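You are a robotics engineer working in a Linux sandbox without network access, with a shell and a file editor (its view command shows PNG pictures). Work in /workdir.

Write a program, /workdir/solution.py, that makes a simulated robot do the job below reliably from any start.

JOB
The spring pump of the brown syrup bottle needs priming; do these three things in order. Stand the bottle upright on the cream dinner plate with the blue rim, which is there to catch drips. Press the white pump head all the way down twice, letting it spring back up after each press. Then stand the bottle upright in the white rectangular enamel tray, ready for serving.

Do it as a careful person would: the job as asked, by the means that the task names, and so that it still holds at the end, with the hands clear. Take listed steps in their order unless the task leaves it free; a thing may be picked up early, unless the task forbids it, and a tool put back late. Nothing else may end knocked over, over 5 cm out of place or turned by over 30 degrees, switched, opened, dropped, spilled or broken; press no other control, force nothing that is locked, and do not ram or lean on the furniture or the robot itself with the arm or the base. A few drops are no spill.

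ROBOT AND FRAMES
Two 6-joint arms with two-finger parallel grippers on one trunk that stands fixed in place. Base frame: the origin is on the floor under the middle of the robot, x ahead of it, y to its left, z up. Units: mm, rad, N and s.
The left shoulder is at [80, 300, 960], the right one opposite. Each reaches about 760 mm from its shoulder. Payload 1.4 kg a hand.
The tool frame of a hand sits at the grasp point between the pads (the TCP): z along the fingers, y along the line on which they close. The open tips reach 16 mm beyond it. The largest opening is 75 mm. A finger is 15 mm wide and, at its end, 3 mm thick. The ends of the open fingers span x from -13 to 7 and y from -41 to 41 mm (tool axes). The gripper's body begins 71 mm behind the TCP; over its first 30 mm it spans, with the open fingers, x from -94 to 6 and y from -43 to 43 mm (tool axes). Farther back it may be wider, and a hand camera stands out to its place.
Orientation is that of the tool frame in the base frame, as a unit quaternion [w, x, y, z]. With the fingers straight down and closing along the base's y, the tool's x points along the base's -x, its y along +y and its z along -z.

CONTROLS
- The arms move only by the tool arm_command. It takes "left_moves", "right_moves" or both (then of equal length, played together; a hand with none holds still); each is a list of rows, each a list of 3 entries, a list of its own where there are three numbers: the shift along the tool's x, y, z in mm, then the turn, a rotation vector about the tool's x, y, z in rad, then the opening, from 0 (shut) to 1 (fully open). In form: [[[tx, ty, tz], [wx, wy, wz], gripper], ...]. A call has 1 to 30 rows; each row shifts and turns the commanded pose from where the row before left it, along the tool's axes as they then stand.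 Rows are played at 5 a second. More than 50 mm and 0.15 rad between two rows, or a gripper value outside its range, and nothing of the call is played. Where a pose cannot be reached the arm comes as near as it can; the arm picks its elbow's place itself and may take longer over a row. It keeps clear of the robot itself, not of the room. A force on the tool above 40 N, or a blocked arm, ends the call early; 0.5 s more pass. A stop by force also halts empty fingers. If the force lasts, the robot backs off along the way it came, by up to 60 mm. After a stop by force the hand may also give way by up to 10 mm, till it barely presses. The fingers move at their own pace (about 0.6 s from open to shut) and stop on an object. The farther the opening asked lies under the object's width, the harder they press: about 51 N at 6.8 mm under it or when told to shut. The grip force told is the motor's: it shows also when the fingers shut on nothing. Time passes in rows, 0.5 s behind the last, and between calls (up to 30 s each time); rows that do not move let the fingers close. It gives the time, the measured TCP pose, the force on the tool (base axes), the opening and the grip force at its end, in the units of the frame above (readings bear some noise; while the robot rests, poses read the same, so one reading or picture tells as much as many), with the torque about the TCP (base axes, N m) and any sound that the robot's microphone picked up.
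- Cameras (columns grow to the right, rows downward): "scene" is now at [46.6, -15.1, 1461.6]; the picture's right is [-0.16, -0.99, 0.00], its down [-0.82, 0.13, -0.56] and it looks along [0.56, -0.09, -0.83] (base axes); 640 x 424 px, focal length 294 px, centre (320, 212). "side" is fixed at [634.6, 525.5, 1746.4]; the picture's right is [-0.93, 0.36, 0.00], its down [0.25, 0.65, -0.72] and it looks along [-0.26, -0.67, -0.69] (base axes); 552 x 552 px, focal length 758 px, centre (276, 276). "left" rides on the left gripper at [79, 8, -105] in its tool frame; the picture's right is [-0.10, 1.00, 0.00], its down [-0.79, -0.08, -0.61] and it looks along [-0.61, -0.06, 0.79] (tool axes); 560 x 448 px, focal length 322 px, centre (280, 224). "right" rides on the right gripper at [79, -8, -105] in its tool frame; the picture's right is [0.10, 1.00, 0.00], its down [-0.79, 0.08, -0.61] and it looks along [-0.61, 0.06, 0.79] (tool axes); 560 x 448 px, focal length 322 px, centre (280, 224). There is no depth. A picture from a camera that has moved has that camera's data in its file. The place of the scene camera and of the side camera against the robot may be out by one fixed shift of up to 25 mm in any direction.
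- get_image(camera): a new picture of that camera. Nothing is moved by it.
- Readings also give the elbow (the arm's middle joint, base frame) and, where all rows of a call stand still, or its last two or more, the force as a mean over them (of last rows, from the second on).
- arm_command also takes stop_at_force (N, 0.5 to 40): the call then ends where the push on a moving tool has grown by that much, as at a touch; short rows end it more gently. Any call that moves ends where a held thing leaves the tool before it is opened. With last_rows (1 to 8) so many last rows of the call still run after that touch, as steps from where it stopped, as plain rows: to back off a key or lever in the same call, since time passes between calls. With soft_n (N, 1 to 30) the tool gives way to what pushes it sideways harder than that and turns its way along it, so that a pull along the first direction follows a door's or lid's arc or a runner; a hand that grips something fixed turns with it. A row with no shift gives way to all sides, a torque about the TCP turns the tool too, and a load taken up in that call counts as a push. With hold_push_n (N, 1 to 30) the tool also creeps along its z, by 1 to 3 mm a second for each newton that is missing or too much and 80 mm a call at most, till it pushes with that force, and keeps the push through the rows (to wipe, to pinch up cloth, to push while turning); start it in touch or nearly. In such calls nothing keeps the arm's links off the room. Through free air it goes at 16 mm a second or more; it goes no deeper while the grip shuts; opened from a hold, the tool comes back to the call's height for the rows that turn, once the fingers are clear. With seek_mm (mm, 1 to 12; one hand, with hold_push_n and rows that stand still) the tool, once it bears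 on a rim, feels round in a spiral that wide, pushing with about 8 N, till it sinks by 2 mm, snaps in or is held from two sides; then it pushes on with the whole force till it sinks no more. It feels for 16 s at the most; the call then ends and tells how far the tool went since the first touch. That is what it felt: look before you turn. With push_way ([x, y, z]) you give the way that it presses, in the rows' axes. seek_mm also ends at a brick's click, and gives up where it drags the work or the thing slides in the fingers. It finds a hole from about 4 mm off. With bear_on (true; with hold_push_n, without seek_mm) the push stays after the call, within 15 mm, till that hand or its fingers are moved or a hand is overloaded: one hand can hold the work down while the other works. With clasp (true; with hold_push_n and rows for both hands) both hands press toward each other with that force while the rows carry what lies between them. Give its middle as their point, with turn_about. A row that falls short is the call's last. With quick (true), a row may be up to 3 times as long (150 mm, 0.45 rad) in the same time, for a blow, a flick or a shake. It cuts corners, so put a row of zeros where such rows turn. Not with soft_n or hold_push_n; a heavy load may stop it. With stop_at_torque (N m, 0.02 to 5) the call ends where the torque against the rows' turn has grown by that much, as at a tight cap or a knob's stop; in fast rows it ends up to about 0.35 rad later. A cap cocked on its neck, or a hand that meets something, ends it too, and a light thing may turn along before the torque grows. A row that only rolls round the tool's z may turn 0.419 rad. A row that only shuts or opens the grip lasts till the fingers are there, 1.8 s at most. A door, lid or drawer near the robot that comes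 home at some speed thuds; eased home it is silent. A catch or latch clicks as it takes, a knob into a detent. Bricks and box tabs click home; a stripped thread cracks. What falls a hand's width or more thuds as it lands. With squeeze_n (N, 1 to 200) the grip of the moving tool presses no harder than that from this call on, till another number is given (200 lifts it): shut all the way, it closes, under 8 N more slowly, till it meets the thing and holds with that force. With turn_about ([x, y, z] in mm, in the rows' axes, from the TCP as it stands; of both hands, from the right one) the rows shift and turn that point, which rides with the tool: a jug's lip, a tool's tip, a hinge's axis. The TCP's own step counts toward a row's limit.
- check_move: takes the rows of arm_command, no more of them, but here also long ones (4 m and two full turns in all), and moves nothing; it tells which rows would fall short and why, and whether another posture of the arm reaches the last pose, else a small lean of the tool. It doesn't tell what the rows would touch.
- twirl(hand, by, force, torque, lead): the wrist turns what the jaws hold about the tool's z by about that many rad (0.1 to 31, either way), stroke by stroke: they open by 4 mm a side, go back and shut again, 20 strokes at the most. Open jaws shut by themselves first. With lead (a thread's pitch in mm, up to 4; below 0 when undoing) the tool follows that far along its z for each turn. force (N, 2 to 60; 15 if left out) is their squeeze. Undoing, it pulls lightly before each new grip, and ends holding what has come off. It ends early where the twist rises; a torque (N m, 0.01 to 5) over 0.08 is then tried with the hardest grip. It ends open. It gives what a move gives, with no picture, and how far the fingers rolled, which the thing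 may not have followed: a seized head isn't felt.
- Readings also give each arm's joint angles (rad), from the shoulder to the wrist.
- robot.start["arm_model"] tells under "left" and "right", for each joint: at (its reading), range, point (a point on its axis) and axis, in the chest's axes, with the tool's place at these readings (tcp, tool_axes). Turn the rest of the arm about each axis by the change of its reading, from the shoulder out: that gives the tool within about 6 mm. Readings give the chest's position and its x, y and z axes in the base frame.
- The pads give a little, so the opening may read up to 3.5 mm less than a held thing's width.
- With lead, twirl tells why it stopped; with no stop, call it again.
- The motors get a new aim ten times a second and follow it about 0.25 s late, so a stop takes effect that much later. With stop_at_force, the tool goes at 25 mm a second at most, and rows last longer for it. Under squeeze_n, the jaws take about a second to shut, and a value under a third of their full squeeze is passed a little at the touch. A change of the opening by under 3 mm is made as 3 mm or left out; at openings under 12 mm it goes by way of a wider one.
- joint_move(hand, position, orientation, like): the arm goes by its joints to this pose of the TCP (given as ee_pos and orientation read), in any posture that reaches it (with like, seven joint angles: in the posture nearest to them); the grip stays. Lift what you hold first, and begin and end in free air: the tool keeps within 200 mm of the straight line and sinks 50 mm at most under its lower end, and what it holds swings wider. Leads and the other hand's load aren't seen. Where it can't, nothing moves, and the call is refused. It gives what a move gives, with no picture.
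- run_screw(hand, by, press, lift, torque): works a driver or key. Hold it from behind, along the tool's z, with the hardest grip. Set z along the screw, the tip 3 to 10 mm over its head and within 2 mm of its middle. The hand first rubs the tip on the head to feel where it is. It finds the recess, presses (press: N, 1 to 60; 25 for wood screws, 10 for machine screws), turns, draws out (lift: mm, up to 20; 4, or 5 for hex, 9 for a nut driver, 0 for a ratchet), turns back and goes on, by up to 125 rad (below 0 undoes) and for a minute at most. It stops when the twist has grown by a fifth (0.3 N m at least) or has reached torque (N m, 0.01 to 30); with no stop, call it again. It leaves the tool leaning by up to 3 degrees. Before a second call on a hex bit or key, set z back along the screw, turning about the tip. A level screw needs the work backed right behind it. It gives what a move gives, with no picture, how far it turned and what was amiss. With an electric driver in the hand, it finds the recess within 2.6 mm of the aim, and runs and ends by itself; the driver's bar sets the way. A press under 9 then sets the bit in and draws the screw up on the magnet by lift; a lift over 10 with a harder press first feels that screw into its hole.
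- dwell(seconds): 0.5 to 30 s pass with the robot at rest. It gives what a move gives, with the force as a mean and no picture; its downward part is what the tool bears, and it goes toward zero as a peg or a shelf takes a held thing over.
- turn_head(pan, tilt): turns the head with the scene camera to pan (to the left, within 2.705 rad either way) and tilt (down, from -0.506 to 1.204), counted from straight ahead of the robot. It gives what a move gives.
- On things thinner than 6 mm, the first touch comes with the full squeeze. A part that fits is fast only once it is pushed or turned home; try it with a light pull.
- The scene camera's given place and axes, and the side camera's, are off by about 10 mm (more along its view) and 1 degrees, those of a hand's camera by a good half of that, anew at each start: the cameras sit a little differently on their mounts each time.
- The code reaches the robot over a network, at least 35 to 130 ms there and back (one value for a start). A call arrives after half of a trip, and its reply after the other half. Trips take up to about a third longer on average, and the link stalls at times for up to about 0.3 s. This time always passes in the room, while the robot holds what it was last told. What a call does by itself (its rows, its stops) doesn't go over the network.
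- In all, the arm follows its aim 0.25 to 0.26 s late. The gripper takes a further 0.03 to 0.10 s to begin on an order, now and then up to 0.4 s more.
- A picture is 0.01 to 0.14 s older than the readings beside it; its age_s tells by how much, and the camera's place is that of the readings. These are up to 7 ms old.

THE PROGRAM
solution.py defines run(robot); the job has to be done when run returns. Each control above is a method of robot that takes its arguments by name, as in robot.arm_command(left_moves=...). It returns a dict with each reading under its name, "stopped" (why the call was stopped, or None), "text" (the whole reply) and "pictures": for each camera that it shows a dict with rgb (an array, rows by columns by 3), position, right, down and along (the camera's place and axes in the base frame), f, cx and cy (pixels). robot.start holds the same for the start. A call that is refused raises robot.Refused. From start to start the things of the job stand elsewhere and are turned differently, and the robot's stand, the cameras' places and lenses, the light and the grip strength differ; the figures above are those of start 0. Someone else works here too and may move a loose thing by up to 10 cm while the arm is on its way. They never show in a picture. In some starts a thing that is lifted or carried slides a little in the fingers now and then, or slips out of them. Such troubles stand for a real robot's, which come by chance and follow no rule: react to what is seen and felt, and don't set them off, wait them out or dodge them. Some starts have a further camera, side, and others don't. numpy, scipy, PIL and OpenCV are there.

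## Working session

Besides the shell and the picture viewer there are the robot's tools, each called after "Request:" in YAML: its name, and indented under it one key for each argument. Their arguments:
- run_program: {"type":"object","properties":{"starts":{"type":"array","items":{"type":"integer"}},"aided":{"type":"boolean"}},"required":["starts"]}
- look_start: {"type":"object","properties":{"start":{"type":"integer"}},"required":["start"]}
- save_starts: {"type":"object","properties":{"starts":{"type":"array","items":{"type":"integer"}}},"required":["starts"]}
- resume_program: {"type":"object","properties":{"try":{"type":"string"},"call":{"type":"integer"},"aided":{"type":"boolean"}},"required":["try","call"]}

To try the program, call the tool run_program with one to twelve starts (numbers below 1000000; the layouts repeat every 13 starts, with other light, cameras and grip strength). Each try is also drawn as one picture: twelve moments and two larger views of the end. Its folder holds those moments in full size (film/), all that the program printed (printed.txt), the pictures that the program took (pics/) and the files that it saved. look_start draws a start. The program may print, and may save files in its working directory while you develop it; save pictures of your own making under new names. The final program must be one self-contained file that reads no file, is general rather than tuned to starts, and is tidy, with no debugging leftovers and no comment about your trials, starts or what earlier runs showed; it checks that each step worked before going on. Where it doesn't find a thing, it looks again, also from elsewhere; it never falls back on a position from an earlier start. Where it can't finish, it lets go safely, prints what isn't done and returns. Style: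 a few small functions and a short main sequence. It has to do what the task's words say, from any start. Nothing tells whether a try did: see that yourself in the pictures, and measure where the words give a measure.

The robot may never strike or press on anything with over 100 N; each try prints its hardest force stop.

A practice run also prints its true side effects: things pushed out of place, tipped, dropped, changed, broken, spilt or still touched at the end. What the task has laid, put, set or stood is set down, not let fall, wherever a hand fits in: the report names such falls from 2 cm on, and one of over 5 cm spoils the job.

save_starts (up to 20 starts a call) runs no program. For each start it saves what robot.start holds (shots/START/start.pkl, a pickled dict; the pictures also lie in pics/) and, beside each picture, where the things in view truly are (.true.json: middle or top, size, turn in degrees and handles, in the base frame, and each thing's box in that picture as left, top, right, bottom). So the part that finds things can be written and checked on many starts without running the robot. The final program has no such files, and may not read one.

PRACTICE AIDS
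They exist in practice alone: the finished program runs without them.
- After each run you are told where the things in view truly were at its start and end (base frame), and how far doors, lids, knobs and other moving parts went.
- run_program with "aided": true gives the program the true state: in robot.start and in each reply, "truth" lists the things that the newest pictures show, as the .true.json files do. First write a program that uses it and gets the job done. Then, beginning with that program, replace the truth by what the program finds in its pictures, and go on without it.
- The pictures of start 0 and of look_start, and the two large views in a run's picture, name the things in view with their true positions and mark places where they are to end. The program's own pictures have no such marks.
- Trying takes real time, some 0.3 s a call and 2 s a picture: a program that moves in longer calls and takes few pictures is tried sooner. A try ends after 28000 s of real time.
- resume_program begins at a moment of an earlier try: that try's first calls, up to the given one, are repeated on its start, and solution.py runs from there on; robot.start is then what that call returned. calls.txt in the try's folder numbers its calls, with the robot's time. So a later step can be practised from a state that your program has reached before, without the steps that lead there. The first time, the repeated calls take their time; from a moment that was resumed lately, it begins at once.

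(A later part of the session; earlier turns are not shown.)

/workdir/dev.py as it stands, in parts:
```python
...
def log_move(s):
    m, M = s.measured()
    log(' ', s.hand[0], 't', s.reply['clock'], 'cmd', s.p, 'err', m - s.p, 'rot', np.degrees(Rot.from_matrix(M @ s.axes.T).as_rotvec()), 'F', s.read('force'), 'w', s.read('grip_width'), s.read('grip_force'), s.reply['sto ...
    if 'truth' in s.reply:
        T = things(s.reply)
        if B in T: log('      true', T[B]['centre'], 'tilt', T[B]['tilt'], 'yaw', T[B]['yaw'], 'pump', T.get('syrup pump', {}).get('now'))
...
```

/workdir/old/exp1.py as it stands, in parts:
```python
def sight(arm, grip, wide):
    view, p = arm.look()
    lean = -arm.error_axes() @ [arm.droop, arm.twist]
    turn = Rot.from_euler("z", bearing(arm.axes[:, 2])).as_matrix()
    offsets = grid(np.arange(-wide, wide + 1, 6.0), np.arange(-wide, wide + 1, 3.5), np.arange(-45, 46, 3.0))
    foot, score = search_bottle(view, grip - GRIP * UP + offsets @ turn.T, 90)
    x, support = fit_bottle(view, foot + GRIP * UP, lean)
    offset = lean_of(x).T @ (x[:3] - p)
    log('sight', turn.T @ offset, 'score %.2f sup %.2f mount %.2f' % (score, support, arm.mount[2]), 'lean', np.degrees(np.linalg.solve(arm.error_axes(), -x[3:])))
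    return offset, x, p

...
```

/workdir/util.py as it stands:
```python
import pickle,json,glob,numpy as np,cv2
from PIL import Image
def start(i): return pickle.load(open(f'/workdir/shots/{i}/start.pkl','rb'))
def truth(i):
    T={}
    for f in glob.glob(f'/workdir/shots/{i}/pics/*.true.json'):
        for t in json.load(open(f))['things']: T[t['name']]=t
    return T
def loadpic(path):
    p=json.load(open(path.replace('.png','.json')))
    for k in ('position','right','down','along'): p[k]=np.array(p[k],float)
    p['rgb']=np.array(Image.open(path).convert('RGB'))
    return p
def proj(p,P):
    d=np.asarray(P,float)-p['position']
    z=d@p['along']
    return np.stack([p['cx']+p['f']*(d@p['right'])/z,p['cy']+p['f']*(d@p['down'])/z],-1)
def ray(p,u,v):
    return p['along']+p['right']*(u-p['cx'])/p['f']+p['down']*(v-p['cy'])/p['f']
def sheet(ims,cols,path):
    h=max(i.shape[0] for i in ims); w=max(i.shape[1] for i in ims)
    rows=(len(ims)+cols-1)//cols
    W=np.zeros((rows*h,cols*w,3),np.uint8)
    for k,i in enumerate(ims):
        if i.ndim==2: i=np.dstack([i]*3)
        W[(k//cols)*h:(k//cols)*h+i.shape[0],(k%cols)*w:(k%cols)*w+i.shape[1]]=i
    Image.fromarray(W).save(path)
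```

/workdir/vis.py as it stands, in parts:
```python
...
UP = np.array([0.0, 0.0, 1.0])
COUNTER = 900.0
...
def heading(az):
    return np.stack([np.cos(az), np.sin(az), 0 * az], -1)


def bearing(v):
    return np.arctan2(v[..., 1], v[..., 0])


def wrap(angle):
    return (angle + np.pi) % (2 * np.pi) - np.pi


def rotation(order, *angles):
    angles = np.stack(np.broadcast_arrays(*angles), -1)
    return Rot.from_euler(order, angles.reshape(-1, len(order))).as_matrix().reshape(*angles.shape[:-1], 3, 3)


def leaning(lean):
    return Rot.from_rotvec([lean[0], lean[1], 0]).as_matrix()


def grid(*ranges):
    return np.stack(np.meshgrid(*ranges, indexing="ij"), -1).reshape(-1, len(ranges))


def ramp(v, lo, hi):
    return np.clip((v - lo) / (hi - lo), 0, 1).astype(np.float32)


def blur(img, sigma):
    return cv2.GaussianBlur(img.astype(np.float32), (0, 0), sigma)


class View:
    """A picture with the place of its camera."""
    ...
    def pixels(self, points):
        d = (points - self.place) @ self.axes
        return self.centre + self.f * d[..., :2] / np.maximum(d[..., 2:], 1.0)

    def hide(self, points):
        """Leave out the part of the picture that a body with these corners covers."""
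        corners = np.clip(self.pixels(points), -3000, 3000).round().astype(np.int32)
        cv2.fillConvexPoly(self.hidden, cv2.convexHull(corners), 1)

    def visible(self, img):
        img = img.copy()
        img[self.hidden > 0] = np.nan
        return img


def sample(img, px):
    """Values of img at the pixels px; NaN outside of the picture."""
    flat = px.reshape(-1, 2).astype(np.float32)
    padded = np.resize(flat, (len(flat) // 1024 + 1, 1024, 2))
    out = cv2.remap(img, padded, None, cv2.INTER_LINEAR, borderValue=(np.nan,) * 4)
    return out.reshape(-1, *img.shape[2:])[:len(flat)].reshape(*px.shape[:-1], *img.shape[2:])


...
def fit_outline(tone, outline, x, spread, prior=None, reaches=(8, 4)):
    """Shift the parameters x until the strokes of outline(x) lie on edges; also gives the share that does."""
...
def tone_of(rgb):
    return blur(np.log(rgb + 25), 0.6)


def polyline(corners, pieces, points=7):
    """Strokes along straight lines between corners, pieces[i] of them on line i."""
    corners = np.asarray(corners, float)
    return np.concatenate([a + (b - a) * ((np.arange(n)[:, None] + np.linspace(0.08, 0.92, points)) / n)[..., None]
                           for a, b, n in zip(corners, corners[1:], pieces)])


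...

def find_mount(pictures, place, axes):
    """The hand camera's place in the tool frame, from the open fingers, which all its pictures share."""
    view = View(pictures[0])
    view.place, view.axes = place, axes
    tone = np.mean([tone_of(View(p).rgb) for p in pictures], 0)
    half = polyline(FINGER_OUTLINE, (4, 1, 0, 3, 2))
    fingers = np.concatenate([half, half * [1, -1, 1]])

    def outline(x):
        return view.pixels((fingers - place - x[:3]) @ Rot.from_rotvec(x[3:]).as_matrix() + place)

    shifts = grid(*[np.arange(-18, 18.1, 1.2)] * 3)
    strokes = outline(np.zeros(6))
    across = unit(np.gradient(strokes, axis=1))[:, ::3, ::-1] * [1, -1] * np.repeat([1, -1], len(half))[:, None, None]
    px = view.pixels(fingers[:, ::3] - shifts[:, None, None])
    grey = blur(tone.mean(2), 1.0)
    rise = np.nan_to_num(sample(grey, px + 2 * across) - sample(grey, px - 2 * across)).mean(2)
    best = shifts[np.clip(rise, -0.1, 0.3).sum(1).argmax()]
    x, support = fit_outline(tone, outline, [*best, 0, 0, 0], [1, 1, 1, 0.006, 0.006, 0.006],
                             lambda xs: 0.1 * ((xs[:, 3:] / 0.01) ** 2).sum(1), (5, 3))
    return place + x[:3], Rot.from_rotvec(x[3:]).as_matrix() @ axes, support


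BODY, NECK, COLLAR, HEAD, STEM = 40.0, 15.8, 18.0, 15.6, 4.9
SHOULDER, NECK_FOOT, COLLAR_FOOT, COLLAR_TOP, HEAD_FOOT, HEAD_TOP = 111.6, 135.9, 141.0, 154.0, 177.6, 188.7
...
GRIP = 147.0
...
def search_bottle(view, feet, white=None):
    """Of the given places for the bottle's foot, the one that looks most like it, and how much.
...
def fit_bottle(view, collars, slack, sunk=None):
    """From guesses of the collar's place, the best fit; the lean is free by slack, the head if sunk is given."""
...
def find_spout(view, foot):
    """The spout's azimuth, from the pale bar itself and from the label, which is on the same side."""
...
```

```bash
cd /workdir; cat > scene.py <<'E'


class Setback(Exception):
    """A step did not work; it may be tried again."""


CELL = 5.0
MAP_X, MAP_Y = np.arange(250, 901, CELL), np.arange(-700, 701, CELL)
MAP = grid(MAP_X, MAP_Y).reshape(len(MAP_X), len(MAP_Y), 2)
HEAD_POSES = [(0.0, 0.85), (0.0, 0.7), (-0.35, 0.85), (0.35, 0.85), (0.0, 1.0)]


def at_height(xy, z):
    return np.concatenate([xy, np.full((*np.shape(xy)[:-1], 1), z)], -1)


def top_view(view, img, height):
    return sample(view.visible(img), view.pixels(at_height(MAP, height)))


def roughness(view):
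    """How speckled the picture is; about 1 on the counter's stone."""
    grey = blur(np.log(view.rgb.mean(2) + 25), 0.7)
    spread = np.sqrt(blur((grey - blur(grey, 2.0)) ** 2, 1.5))
    return spread / np.nanpercentile(top_view(view, spread, COUNTER), 65)


class Dish:
    """A shallow dish whose rim is a rectangle with round corners; a plate is all corner."""

    def __init__(self, name, length, width, corner, rim, floor):
        self.name, self.half, self.corner = name, np.array([length, width]) / 2 - corner, corner
        self.rim, self.floor, self.round = COUNTER + rim, COUNTER + floor, not self.half.any()
        self.middle, self.yaw = None, 0.0

    def beyond(self, offsets, yaw):
        """How far points at these offsets from the middle lie outside of the rim."""
        d = abs(offsets @ rotation("Z", yaw)[:2, :2]) - self.half
        return np.linalg.norm(np.maximum(d, 0), axis=-1) + np.minimum(d.max(-1), 0) - self.corner

    def distance(self, points):
        return self.beyond(points[..., :2] - self.middle[:2], self.yaw)

    def strokes(self):
        if self.round:
            return self.corner * heading(polyline([[0], [2 * np.pi]], [20])[..., 0])
        (a, b), c = self.half, self.corner
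        two = polyline([(-a, b + c, 0), (a, b + c, 0), (a + c, b, 0), (a + c, -b, 0)], (6, 0, 4))
        return np.concatenate([two, -two])

    def guesses(self, view, count=5):
        """Places and turns at which a plain pale patch has the dish's shape."""
        plain = ramp(roughness(view), 0.75, 0.35) * ramp(blur(view.rgb.min(2), 1.0), 45, 80)
        plain = np.nan_to_num(top_view(view, plain, self.rim) - 0.5)
        span, yaws = np.arange(-190, 191, CELL), np.radians(np.arange(0, 1 if self.round else 180, 5))
        scores = []
        for yaw in yaws:
            beyond = self.beyond(grid(span, span), yaw).reshape(len(span), -1)
            inside, around = beyond < -8, abs(beyond - 16) < 10
            scores.append(cv2.filter2D(plain, -1, inside / inside.sum() - around / around.sum(), borderType=0))
        scores = np.array(scores)
        for _ in range(count):
            k, i, j = np.unravel_index(scores.argmax(), scores.shape)
            yield MAP[i, j], yaws[k], scores[k, i, j]
            scores[abs(np.sin(yaws - yaws[k])) < 0.25, max(i - 5, 0):i + 6, max(j - 5, 0):j + 6] = -1

    def find(self, view):
        """Fit the rim (place, size, turn) at each guess and keep the best; False if none is good."""
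        def outline(x):
            return view.pixels(at_height(x[:2], self.rim) + x[2] * self.strokes() @ rotation("Z", x[3]).T)

        tone, finds = view.visible(tone_of(view.rgb)), []
        for middle, yaw, score in self.guesses(view):
            x, support = fit_outline(tone, outline, [*middle, 1, yaw], [6, 6, 0.03, 1e-4 if self.round else 0.04],
                                     lambda xs: 0.2 * ((xs[:, 2] - 1) / 0.03) ** 2, (7, 3))
            finds.append((support + score, support, x))
        quality, support, x = max(finds, key=lambda found: found[0])
        log("  dish", self.name, x[:2], "k %.3f yaw %.0f sup %.2f q %.2f" % (x[2], np.degrees(x[3]), support, quality))  # DEV
        if quality < 0.85 or support < 0.5:
            return False
        self.middle, self.yaw = at_height(x[:2], self.floor), x[3]
        return True


class Counter:
    """What the scene camera shows: the two dishes, the bottle and the bare stone between them."""

    def __init__(self, robot):
        self.robot, self.head = robot, None
        self.plate, self.tray = Dish("plate", 224, 224, 112, 24, 5), Dish("tray", 280, 170, 12, 30, 7)
        self.foot, self.spout, self.room, self.known_spots = None, 0.0, None, []

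    def look(self):
        picture = self.robot.get_image(camera="scene")["pictures"]["scene"]
        keep("scene", picture)  # DEV
        return View(picture)

    def survey(self):
        for head in HEAD_POSES:
            if head != self.head:
                self.robot.turn_head(pan=head[0], tilt=head[1])
                self.head = head
            missing = self.read(self.look())
            if not missing:
                return
        raise Setback(f"the {missing} is not to be seen")

    def read(self, view):
        """Find everything in this view; gives the name of what is missing."""
        foot, score = search_bottle(view, grid(np.arange(300, 800, 5.0), np.arange(-620, 620, 4.0), [COUNTER]), 200)
        fit = fit_bottle(view, [foot + GRIP * UP], 0.02)
        log("  bottle", foot, "score %.2f sup %.2f" % (score, fit.support), "lean", np.degrees(fit.lean))  # DEV
        if score < 2.0 or fit.support < 0.42:
            return "upright bottle"
        foot = fit.collar - GRIP * leaning(fit.lean)[:, 2]
        self.spout = find_spout(view, foot)
        view.hide(np.concatenate([foot + r * heading(np.arange(0, 6.3, 0.4)) + z * UP
                                  for r, z in ((BODY + 6, 0), (BODY + 6, SHOULDER), (HEAD + 6, HEAD_TOP))]))
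        for dish in (self.plate, self.tray):
            if not dish.find(view):
                return dish.name
        floor = max([COUNTER] + [dish.floor for dish in (self.plate, self.tray) if dish.distance(foot) < 0])
        self.foot = view.place + (foot - view.place) * (floor - view.place[2]) / (foot[2] - view.place[2])
        if floor == COUNTER:
            self.known_spots.append(self.foot)
        stone = blur(np.nan_to_num(top_view(view, ramp(roughness(view), 0.3, 0.7), COUNTER)), 1.5) > 0.55
        self.room = CELL * cv2.distanceTransform(stone.astype(np.uint8), cv2.DIST_L2, 5)
        log_survey(self)  # DEV
        return None

    def free_spots(self):
        """Places on the counter for handing the bottle on, and the room round each."""
        spots = np.vstack([at_height(MAP[::5, ::5].reshape(-1, 2), COUNTER), *self.known_spots])
        room = np.append(self.room[::5, ::5].ravel(), [70.0] * len(self.known_spots))
        room = np.min([room, self.plate.distance(spots), self.tray.distance(spots)], 0)
        return spots[room > 58], room[room > 58]

    def held_foot(self, near):
        """The foot of a bottle whose pump the hand hides, at the height of near; None if it is not seen."""
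        span = np.arange(-130, 131, 2.5)
        foot, score = search_bottle(self.look(), near + grid(span, span, [0]))
        log("  held", foot - near, "score %.2f" % score)  # DEV
        return foot if score > 1.1 else None
E
cat > arm.py <<'E'


SIDE = {"left": 1.0, "right": -1.0}
UPPER_ARM, FOREARM, LINK = 264.0, 252.2, 74.0
WRIST = np.array([-44.0, 0.0, -166.3])
GIVE = np.array([0, 1 / 80, 1 / 80, 1 / 7.5, 1 / 7.5, 1 / 7.5]) / 1000  # of each joint, in rad per N mm
FINGER = np.array([(-38, 0, -30), (-6, 0, 17), (6, 0, 17), (12, 0, -55), (-38, 0, -71), (6, 3, 17), (12, 17, -40)])
FINGERTIP = np.array([6.0, 0.0, 16.0])


def tool_axes(az, pitch):
    """Fingers along the azimuth az, pitch below level, closing in the level."""
    return rotation("ZY", az, np.pi / 2 + pitch)


def arm_base(hand):
    return np.array([60.0, 300.0 * SIDE[hand], 960.0])


def joints_of(hand, p, axes):
    """Swing, shoulder, elbow and the wrist's pitch, yaw and roll; out of reach, the elbow is straight."""
    wrist = p + axes @ WRIST - arm_base(hand)
    m = rotation("Z", -bearing(wrist)) @ axes
    slope = np.arctan2(m[..., 0, 2], m[..., 2, 2]) % (2 * np.pi)
    r, z = np.hypot(wrist[..., 0], wrist[..., 1]) - 20 - LINK * np.sin(slope), wrist[..., 2] - LINK * np.cos(slope)
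    elbow = np.arccos(np.clip((r * r + z * z - UPPER_ARM ** 2 - FOREARM ** 2) / (2 * UPPER_ARM * FOREARM), -1, 1))
    shoulder = np.arctan2(r, z) - np.arctan2(FOREARM * np.sin(elbow), UPPER_ARM + FOREARM * np.cos(elbow))
    return np.stack([bearing(wrist), shoulder, elbow, slope - shoulder - elbow,
                     -np.arcsin(m[..., 1, 2]), np.arctan2(m[..., 1, 0], m[..., 1, 1])], -1)


def pose_of(hand, q):
    slopes, lengths = np.cumsum(q[..., 1:4], -1), np.array([UPPER_ARM, FOREARM, LINK])
    r, z = 20 + np.sin(slopes) @ lengths, np.cos(slopes) @ lengths
    axes = rotation("Z", q[..., 0]) @ rotation("YXZ", slopes[..., 2], q[..., 4], q[..., 5])
    return arm_base(hand) + r[..., None] * heading(q[..., 0]) + z[..., None] * UP - axes @ WRIST, axes


def levers(hand, q):
    """The lever of an upright force at the TCP about each joint."""
    return (pose_of(hand, q[..., None, :] + 1e-4 * np.eye(6))[0][..., 2] - pose_of(hand, q)[0][..., 2:]) / 1e-4


def strain(q):
    """How near joints are to their limits: 0 when easy, 1 at a limit."""
    swing, shoulder, elbow, pitch, yaw, roll = np.moveaxis(q, -1, 0)
    return np.max([0 * swing, abs(swing) / 0.6 - 1.7, -shoulder / 0.5 - 1.4, np.cos(elbow) / 0.65 - 0.5, elbow / 0.4 - 6,
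                   abs(pitch - 0.24) / 0.4 - 2.75, abs(yaw) / 0.9 - 0.67, abs(roll) / 0.6 - 2.3], 0)


class Arm:
    """One arm: where it is to be, the load it bears, and what its camera has taught about its errors."""

    def __init__(self, robot, hand):
        self.robot, self.hand, self.reply = robot, hand, robot.start
        self.p, self.az, self.pitch, self.load = self.read("ee_pos"), 0.0, 0.0, 0.0
        self.offset, self.lean = np.zeros(3), np.zeros(3)
        axes, view = Rot.from_quat(np.roll(self.read("orientation"), -1)).as_matrix(), View(robot.start["pictures"][hand])
        self.told_mount = self.mount = axes.T @ (view.place - self.p), axes.T @ view.axes
        self.open_pictures = [robot.start["pictures"][hand]]

    def read(self, name):
        return np.array(self.reply[f"{self.hand}_{name}"], float)

    def sag(self, p, axes):
        """The turn from the hand's axes as read to its true ones."""
        swing = rotation("Z", bearing(p + axes @ WRIST - arm_base(self.hand)))
        return swing @ leaning(self.lean) @ swing.swapaxes(-1, -2)

    def joints(self, p, az, pitch):
        axes = tool_axes(az, pitch)
        return joints_of(self.hand, p, self.sag(p, axes).swapaxes(-1, -2) @ axes)

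    def reaches(self, p, az, pitch):
        return strain(self.joints(p, az, pitch)) < 1

    def move(self, p, az=None, pitch=None):
        """Go to a pose, with each joint told so much more as the load bends it back."""
        az, pitch = self.az if az is None else az, self.pitch if pitch is None else pitch
        if not self.reaches(p, az, pitch):
            raise Setback(f"a pose is out of the {self.hand} arm's reach")
        q = self.joints(p, az, pitch)
        position, axes = pose_of(self.hand, q + GIVE * levers(self.hand, q) * self.load)
        try:
            self.reply = self.robot.joint_move(hand=self.hand, position=position.tolist(),
                                               orientation=np.roll(Rot.from_matrix(axes).as_quat(), 1).tolist(),
                                               like=self.read("joint angles").tolist())
        except self.robot.Refused as refusal:
            raise Setback(f"a move was refused ({refusal})")
        self.p, self.az, self.pitch = np.array(p), az, pitch
        log_move(self)  # DEV
        if self.reply["stopped"]:
            self.p, self.load = self.read("ee_pos"), 0.0
            raise Setback(f"the {self.hand} arm was stopped ({self.reply['stopped']})")

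    def go(self, p, pitch=None, step=50):
        """Move in a straight line."""
        start, first, count = self.p, self.pitch, int(np.linalg.norm(p - self.p) / step) + 1
        for share in np.arange(1, count + 1) / count:
            self.move(start + (p - start) * share, pitch=first if pitch is None else first + (pitch - first) * share)

    def bear(self, p, az=None, gain=1.0, step=14):
        """One step toward p against an unknown load, which is learned from how far the last step fell short."""
        height = self.read("ee_pos")[2]
        give = GIVE @ levers(self.hand, self.joints(self.p, self.az, self.pitch)) ** 2
        self.load += gain * (self.p[2] - height) / give
        self.move(at_height(p[:2], height + np.clip(p[2] - height, -step, step)), az)

    def relax(self):
        """Let go of the load gradually and stay at the height reached."""
        for self.load in np.linspace(self.load, 0, int(abs(self.load) / 5) + 2)[1:]:
            self.move(at_height(self.p[:2], self.read("ee_pos")[2]))

    def grip(self, opening):
        self.reply = self.robot.arm_command(**{f"{self.hand}_moves": [[[0, 0, 0], [0, 0, 0], opening]] * 3})
        log_move(self)  # DEV
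        return self.read("grip_width")

    def park(self):
        self.move(np.array([330.0, 300.0 * SIDE[self.hand], 1310.0]), 0.0, 0.17)

    def learn_mount(self, picture=None):
        """Find the camera's place on the hand anew with one more picture of the open fingers."""
        if self.read("grip_width") > 74 and len(self.open_pictures) < 6:
            self.open_pictures.append(picture or self.robot.get_image(camera=self.hand)["pictures"][self.hand])
            if picture:
                self.mount = find_mount(self.open_pictures, *self.told_mount)

    def look(self):
        """A picture of the hand's camera, placed by the readings, and the TCP's place at that moment."""
        picture = self.robot.get_image(camera=self.hand)["pictures"][self.hand]
        self.learn_mount(picture)
        view = View(picture)
        axes = view.axes @ self.told_mount[1].T
        p = view.place - axes @ self.told_mount[0]
        axes = self.sag(p, axes) @ axes
        view.place, view.axes = p + axes @ self.mount[0], axes @ self.mount[1]
        for side in (1, -1):
            view.hide(p + ((FINGER + [0, self.read("grip_width") / 2, 0]) * [1, side, 1]) @ axes.T)
        return view, p

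    def straighten(self, lean):
        """Take note that an upright thing seemed to lean so in the last picture."""
        self.lean = self.lean - rotation("Z", -self.joints(self.p, self.az, self.pitch)[0]) @ [*lean, 0]
E
cat > plan.py <<'E'


TURNS = 72
AZIMUTHS = np.arange(TURNS) * 2 * np.pi / TURNS
CARRY_PITCHES, PRESS_PITCHES = np.radians([0, 7, 14, 21]), np.radians(np.arange(20, 61, 5))
LIFT, LOOK_PITCH, STANDOFFS = 55.0, 0.35, (190, 160, 130, 100)
SPOUT_TURN = wrap(AZIMUTHS)

Carry = namedtuple("Carry", "arm pitch pick_az put_az spot")
Press = namedtuple("Press", "arm pitch az")


def pose_cost(arm, places, pitch, lifts):
    """For each place of the TCP and each azimuth, how awkward it is to come there and move up and down by lifts."""
    p = places[:, None] + arm.offset
    back = p - STANDOFFS[-1] * heading(AZIMUTHS)
    worst = np.max([strain(arm.joints(p + lift * UP, AZIMUTHS, pitch)) for lift in lifts]
                   + [strain(arm.joints(back, AZIMUTHS, max(pitch, LOOK_PITCH)))], 0)
    wrist = back - 200 * heading(AZIMUTHS)
    outward = np.maximum(SIDE[arm.hand] * wrist[..., 1] - 400, 0)
    aslant = wrap(AZIMUTHS - bearing(p - arm_base(arm.hand)))
    cost = 0.5 * worst ** 3 / (1.02 - np.minimum(worst, 1)) + (outward / 40) ** 2 + 0.5 * aslant ** 2
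    return np.where((worst < 1) & (np.cos(AZIMUTHS) > 0), cost, np.inf)


def spout_cost(free):
    """For each turn of the spout against the hand, the risk of touching it if it is free up to that turn."""
    over = np.maximum(abs(SPOUT_TURN) - free, 0)
    return np.where(over < 0.42, (over / 0.14) ** 2, np.inf)


def by_spout(cost):
    """A cost for each turn of the spout against the hand, as a table by hand azimuth and spout azimuth."""
    return cost[(np.arange(TURNS) - np.arange(TURNS)[:, None]) % TURNS]


def plan_presses(arms, foot):
    """For each azimuth of the spout, the best way to press a pump that stands at foot, and its cost."""
    ways, costs = [], []
    for arm in arms:
        for pitch in PRESS_PITCHES:
            tcp = foot + HEAD_TOP * UP - tool_axes(0, pitch)[2] @ FINGERTIP * UP
            lever = abs(levers(arm.hand, arm.joints(tcp + arm.offset, AZIMUTHS, pitch))[:, 3:]).max(1)
            cost = pose_cost(arm, tcp[None], pitch, (-35, 20))[0] + (lever / 170) ** 6 + (pitch - 0.7) ** 2
            ways += [Press(arm, pitch, az) for az in AZIMUTHS]
            costs.append(cost[:, None] + by_spout(spout_cost(2.2)))
    costs = np.concatenate(costs)
    return [ways[best] for best in costs.argmin(0)], costs.min(0)


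def plan_carry(arms, counter, goals, goal_costs):
    """The first of the best series of up to three carries to a goal (goal_costs: by goal and spout azimuth)."""
    relays, room = counter.free_spots()
    spots, index = np.vstack([goals, relays, counter.foot]), np.arange(TURNS)
    crowding = (np.maximum(95 - room, 0) / 35) ** 2
    holds = [(arm, pitch, pose_cost(arm, spots + GRIP * UP, pitch, (0, LIFT)) + 3 * (pitch - 0.25) ** 2,
              spout_cost(1.66 - 0.9 * pitch)) for arm in arms for pitch in CARRY_PITCHES]
    to_go = np.vstack([goal_costs, np.full((len(relays) + 1, TURNS), np.inf)])
    spout, plans = int(round(counter.spout * TURNS / (2 * np.pi))) % TURNS, []
    for _ in range(3):
        then, plans = to_go.copy(), []
        for arm, pitch, cost, risk in holds:
            puts = (cost[:, :, None] + then[:, (index[:, None] + index) % TURNS]).reshape(-1, TURNS)
            picks = cost[:, :, None] + by_spout(risk + puts.min(0)) + 1.5
            relay = slice(len(goals), -1)
            to_go[relay] = np.minimum(to_go[relay], picks[relay].min(1) + crowding[:, None])
            pick = picks[-1, :, spout].argmin()
            spot, put = divmod(puts[:, (spout - pick) % TURNS].argmin(), TURNS)
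            plans.append((picks[-1, pick, spout], Carry(arm, pitch, wrap(AZIMUTHS[pick]), wrap(AZIMUTHS[put]), spots[spot])))
    cost, carry = min(plans, key=lambda plan: plan[0])
    log("  plan cost %.1f" % cost, carry.arm.hand, np.degrees(carry[1:4]), carry.spot, len(relays), "relays")  # DEV
    if not np.isfinite(cost):
        raise Setback("no hand can take the bottle there")
    return carry
E
cat > t_plan.py <<'E'
for f in ('vis','scene','arm','plan'): exec(open(f+'.py').read())
from util import *
import time,sys
np.set_printoptions(precision=1,suppress=True,linewidth=200)
def log(*a):
    if 'plan' in a[0]: print(*a)
def keep(*a): pass
log_curve=log_survey=keep
class R: pass
ims=[]
for i in range(13):
    r=R(); r.start=start(i); arms=[Arm(r,h) for h in SIDE]
    pic=pickle.load(open(f'runs/004_start{i}/log.pkl','rb'))[0]['pic'] if i<12 else r.start['pictures']['scene']
    c=Counter(r); t=time.time(); v=View(pic); print(i,c.read(v),'%.1fs'%(time.time()-t),'foot',c.foot,'spout %.0f'%np.degrees(c.spout),'plate',c.plate.middle,'tray',c.tray.middle)
    im=pic['rgb'].copy(); sp,room=c.free_spots()
    for p,m in zip(v.pixels(sp),room): cv2.circle(im,tuple(p.round().astype(int).tolist()),2,(0,255,0) if m>80 else (255,0,0),-1)
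    ims.append(im[60:330,60:600])
    t=time.time()
    ways,pc=plan_presses(arms,c.plate.middle)
    k=plan_carry(arms,c,c.plate.middle[None],pc[None]); s=c.spout+k.put_az-k.pick_az
    j=int(round(s*TURNS/2/np.pi))%TURNS; w=ways[j]
    print('  press',w.arm.hand,np.degrees([w.pitch,wrap(w.az)]),'%.1f'%pc[j],'lever',levers(w.arm.hand,w.arm.joints(k.spot+200*UP,w.az,w.pitch))[3:],'%.1fs'%(time.time()-t))
    c.foot,c.spout=k.spot,s
    goals=c.tray.middle+np.array([-40,0,40])[:,None]*heading(c.tray.yaw)
    for n in range(3):
        k=plan_carry(arms,c,goals,np.array([0.3,0,0.3])[:,None]+np.zeros(TURNS)); c.foot,c.spout=k.spot,c.spout+k.put_az-k.pick_az
        if k.spot[2]>COUNTER: break
sheet(ims[:12],3,'pics/v1.png')
E
sed -i 's/    return place + x\[:3\], Rot.from_rotvec(x\[3:\]).as_matrix() @ axes, support/    log("  mount", x[:3], "sup %.2f" % support)  # DEV\n    return place + x[:3], Rot.from_rotvec(x[3:]).as_matrix() @ axes/' vis.py
python3 t_plan.py
```

```text
0 None 0.8s foot [404.  -72.5 900. ] spout -164 plate [ 479.6 -395.7  905. ] tray [464.3  93.2 907. ]
  plan cost 4.4 left [ 14. -85.  20.] [400. 275. 900.] 308 relays
  press right [45.  0.] 0.3 lever [-62.6  73.4   0. ] 0.6s
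  plan cost 1.6 left [ 14.  15. -25.] [464.3  93.2 907. ] 308 relays
1 None 0.8s foot [510.3 -30.  900. ] spout -152 plate [ 577.2 -301.8  905. ] tray [506.  335.9 907. ]
  plan cost 4.5 left [ 14. -70. -20.] [ 450. -150.  900.] 135 relays
  press right [ 25. -40.] 0.8 lever [-52.7 120.3   0. ] 0.3s
  plan cost 1.5 left [ 14. -50.   5.] [506.  335.9 907. ] 135 relays
2 None 0.7s foot [491.   36.2 900. ] spout -70 plate [ 591.  -176.3  905. ] tray [486.3 443.1 907. ]
  plan cost 2.6 right [14. 10. 15.] [ 591.  -176.3  905. ] 253 relays
  press right [ 20. -30.] 1.0 lever [-142.4   62.8    0. ] 0.5s
  plan cost 2.7 left [  0. -40.  20.] [486.3 443.1 907. ] 253 relays
3 None 0.7s foot [463.2  30.  900. ] spout 126 plate [ 567.2 -291.1  905. ] tray [452.1 297.6 907. ]
  plan cost 2.2 right [14. 45.  0.] [ 567.2 -291.1  905. ] 213 relays
  press right [ 25. -40.] 0.7 lever [-138.    64.6    0. ] 0.3s
  plan cost 2.3 right [ 0.  0. 55.] [464.  259.4 907. ] 213 relays
4 None 0.7s foot [612.  -41.1 900. ] spout 0 plate [ 464.7 -322.1  905. ] tray [457.6 276.4 907. ]
  plan cost 1.7 right [14. 25. -5.] [ 464.7 -322.1  905. ] 331 relays
  press right [50. -5.] 0.2 lever [-120.7    2.3    0. ] 0.6s
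  plan cost 2.0 right [ 7. -5. 55.] [428.3 249.2 907. ] 331 relays
5 None 0.7s foot [628.7  78.5 900. ] spout 62 plate [ 500. -260.  905.] tray [480.3 324.2 907. ]
  plan cost 2.3 right [ 7. 35.  5.] [ 500. -260.  905.] 245 relays
  press right [45.  0.] 0.4 lever [-138.1    6.9    0. ] 0.4s
  plan cost 2.6 left [  0. -50.   5.] [480.3 324.2 907. ] 245 relays
6 None 0.7s foot [634.3 -52.1 900. ] spout -180 plate [ 556.1 -270.2  905. ] tray [525.8 220.  907. ]
  plan cost 6.7 right [  0.  70. -15.] [ 556.1 -270.2  905. ] 293 relays
  press right [ 30. -30.] 0.7 lever [-147.2   51.7    0. ] 0.5s
  plan cost 2.0 right [ 7. 10. 45.] [516.7 181.  907. ] 293 relays
7 None 0.7s foot [471.5 -36.  900. ] spout -6 plate [ 583.8 -329.1  905. ] tray [520.2 384.6 907. ]
  plan cost 2.4 right [14. 35. -5.] [ 583.8 -329.1  905. ] 172 relays
  press right [ 20. -50.] 0.9 lever [-129.5   72.7    0. ] 0.3s
  plan cost 3.0 right [14. -5. 20.] [ 450. -175.  900.] 172 relays
  plan cost 1.5 left [ 14. -50.  10.] [520.2 384.6 907. ] 172 relays
8 None 0.7s foot [ 422.6 -102.9  900. ] spout 106 plate [ 433.3 -332.   905. ] tray [468.5 245.6 907. ]
  plan cost 1.7 right [14. 30.  5.] [ 433.3 -332.   905. ] 310 relays
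  press right [50. -5.] 0.2 lever [-120.7    0.1    0. ] 0.6s
  plan cost 2.0 right [ 0.  5. 55.] [468.5 245.6 907. ] 310 relays
9 None 0.7s foot [442.2  49.4 900. ] spout -72 plate [ 433.  -273.9  905. ] tray [463.7 341.1 907. ]
  plan cost 1.9 right [14. 10. 15.] [ 433.  -273.9  905. ] 277 relays
  press right [50.  5.] 0.2 lever [-120.7   -1.2    0. ] 0.5s
  plan cost 2.0 left [  0. -55.   5.] [463.7 341.1 907. ] 277 relays
10 None 0.7s foot [500.8  36.3 900. ] spout 136 plate [ 529.6 -314.3  905. ] tray [570.4 274.5 907. ]
  plan cost 2.1 right [14. 55.  0.] [ 529.6 -314.3  905. ] 234 relays
  press right [ 30. -40.] 0.5 lever [-134.2   61.9    0. ] 0.4s
  plan cost 3.3 right [14. 15.  0.] [ 475. -100.  900.] 234 relays
  plan cost 1.6 left [ 14. -15.  -5.] [570.4 274.5 907. ] 234 relays
11 None 0.7s foot [576.9 -55.2 900. ] spout -24 plate [ 727.7 -310.6  905. ] tray [625.9 278.4 907. ]
  plan cost inf left [0. 0. 0.] [ 727.7 -310.6  905. ] 163 relaysTraceback (most recent call last):
  File "/workdir/t_plan.py", line 20, in <module>
    k=plan_carry(arms,c,c.plate.middle[None],pc[None]); s=c.spout+k.put_az-k.pick_az
  File "<string>", line 73, in plan_carry
Setback: no hand can take the bottle there
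```

View /workdir/pics/v1.png

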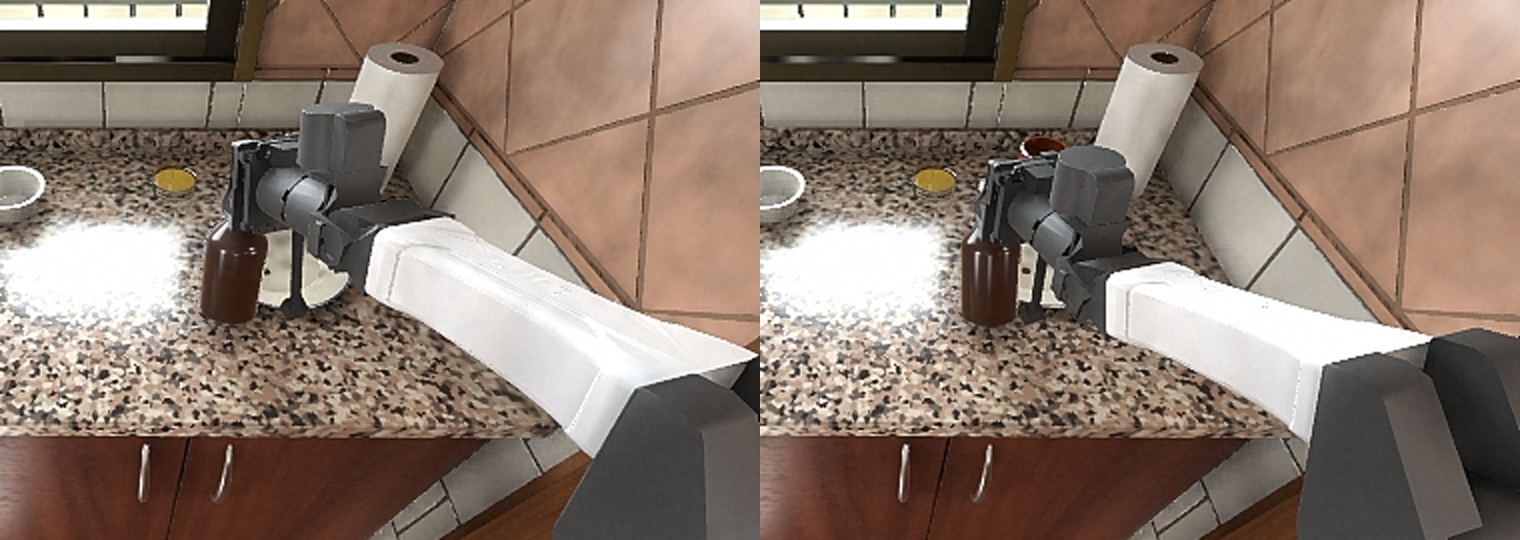

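```bash
cd /workdir; for s in 2 4 8; do echo == $s; grep -E "pitch|sight" runs/011_start$s/log.txt | cut -c1-120; ls runs/011_start$s/pics | grep right.png | tr '\n' ' '; done; python3 - <<'E'
from util import *
fs=[]
for s in (2,4,8): fs+=sorted(glob.glob(f'runs/011_start{s}/pics/*_right.png'))[3:7]+[None]*4; fs=fs[:len(fs)//4*4] if False else fs[:(len(fs)-4)+max(0,4-(len(fs)-4)%4)%4]
sheet([loadpic(f)['rgb'][:,80:480] if f else np.zeros((448,400,3),np.uint8) for f in fs],4,'pics/v1.png')
E
```

```text
== 2
pitch 25.0 D 553.810436882513
sight [109.5   0.5 -76.3] sup 0.58 mount 0.71 lean [ 2.2 -4.6]
sight [108.   -0.3 -77. ] sup 0.62 mount 0.71 lean [ 2.6 -5.3]
sight [ 43.4  -3.2 -71.2] sup 0.65 mount 0.71 lean [-0.2 -4.8]
sight [ 13.2  -0.9 -67.6] sup 0.53 mount 0.71 lean [ 0.9 -6.1]
sight [ 12.9  -0.6 -68.1] sup 0.56 mount 0.71 lean [ 0.7 -5.6]
sight [-25.6   6.2 -65.4] sup 0.46 mount 0.71 lean [ 3.3 -5.5]
sight [ 44.6  -0.6 -47.7] sup 0.60 mount 0.71 lean [ 3.3 -4.9]
sight [ 16.8  -0.3 -64. ] sup 0.60 mount 0.71 lean [ 0.2 -5.3]
000_right.png 005_right.png 007_right.png 009_right.png 010_right.png 013_right.png 015_right.png 016_right.png 018_right.png 021_right.png 023_right.png 031_right.png 035_right.png == 4
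pitch 14.999999999999998 D 613.5796606798501
sight [126.2  -4.1 -81.6] sup 0.69 mount 0.72 lean [-1.2 -0.3]
sight [139.9  -3.2 -74.7] sup 0.71 mount 0.72 lean [-3.5  1.1]
sight [-46.9 -37.8 -31. ] sup 0.36 mount 0.72 lean [ 0.  -0.9]
000_right.png 005_right.png 007_right.png 009_right.png 010_right.png 013_right.png == 8
pitch 40.0 D 415.94350577933056
sight [ 74.1 -21.  -62.8] sup 0.67 mount 0.79 lean [ 0.3 -3. ]
sight [ 61.4 -37.4 -63.9] sup 0.69 mount 0.79 lean [-0.8 -2.9]
sight [ 39.7  -4.8 -79.4] sup 0.72 mount 0.79 lean [ 0.6 -2.1]
sight [ 12.1   1.5 -70.7] sup 0.69 mount 0.79 lean [ 0.8 -2.1]
sight [  9.6   1.9 -71.3] sup 0.68 mount 0.79 lean [ 0.2 -2.4]
sight [  4.    2.2 -63.9] sup 0.65 mount 0.79 lean [ 0.6 -2. ]
sight [  7.   -1.1 -58.6] sup 0.65 mount 0.79 lean [ 0.2 -1.9]
sight [  6.7  -1.1 -58.3] sup 0.65 mount 0.79 lean [ 0.3 -2.1]
000_right.png 005_right.png 007_right.png 009_right.png 010_right.png 013_right.png 015_right.png 017_right.png 019_right.png 021_right.png 023_right.png 032_right.png 037_right.png 
```

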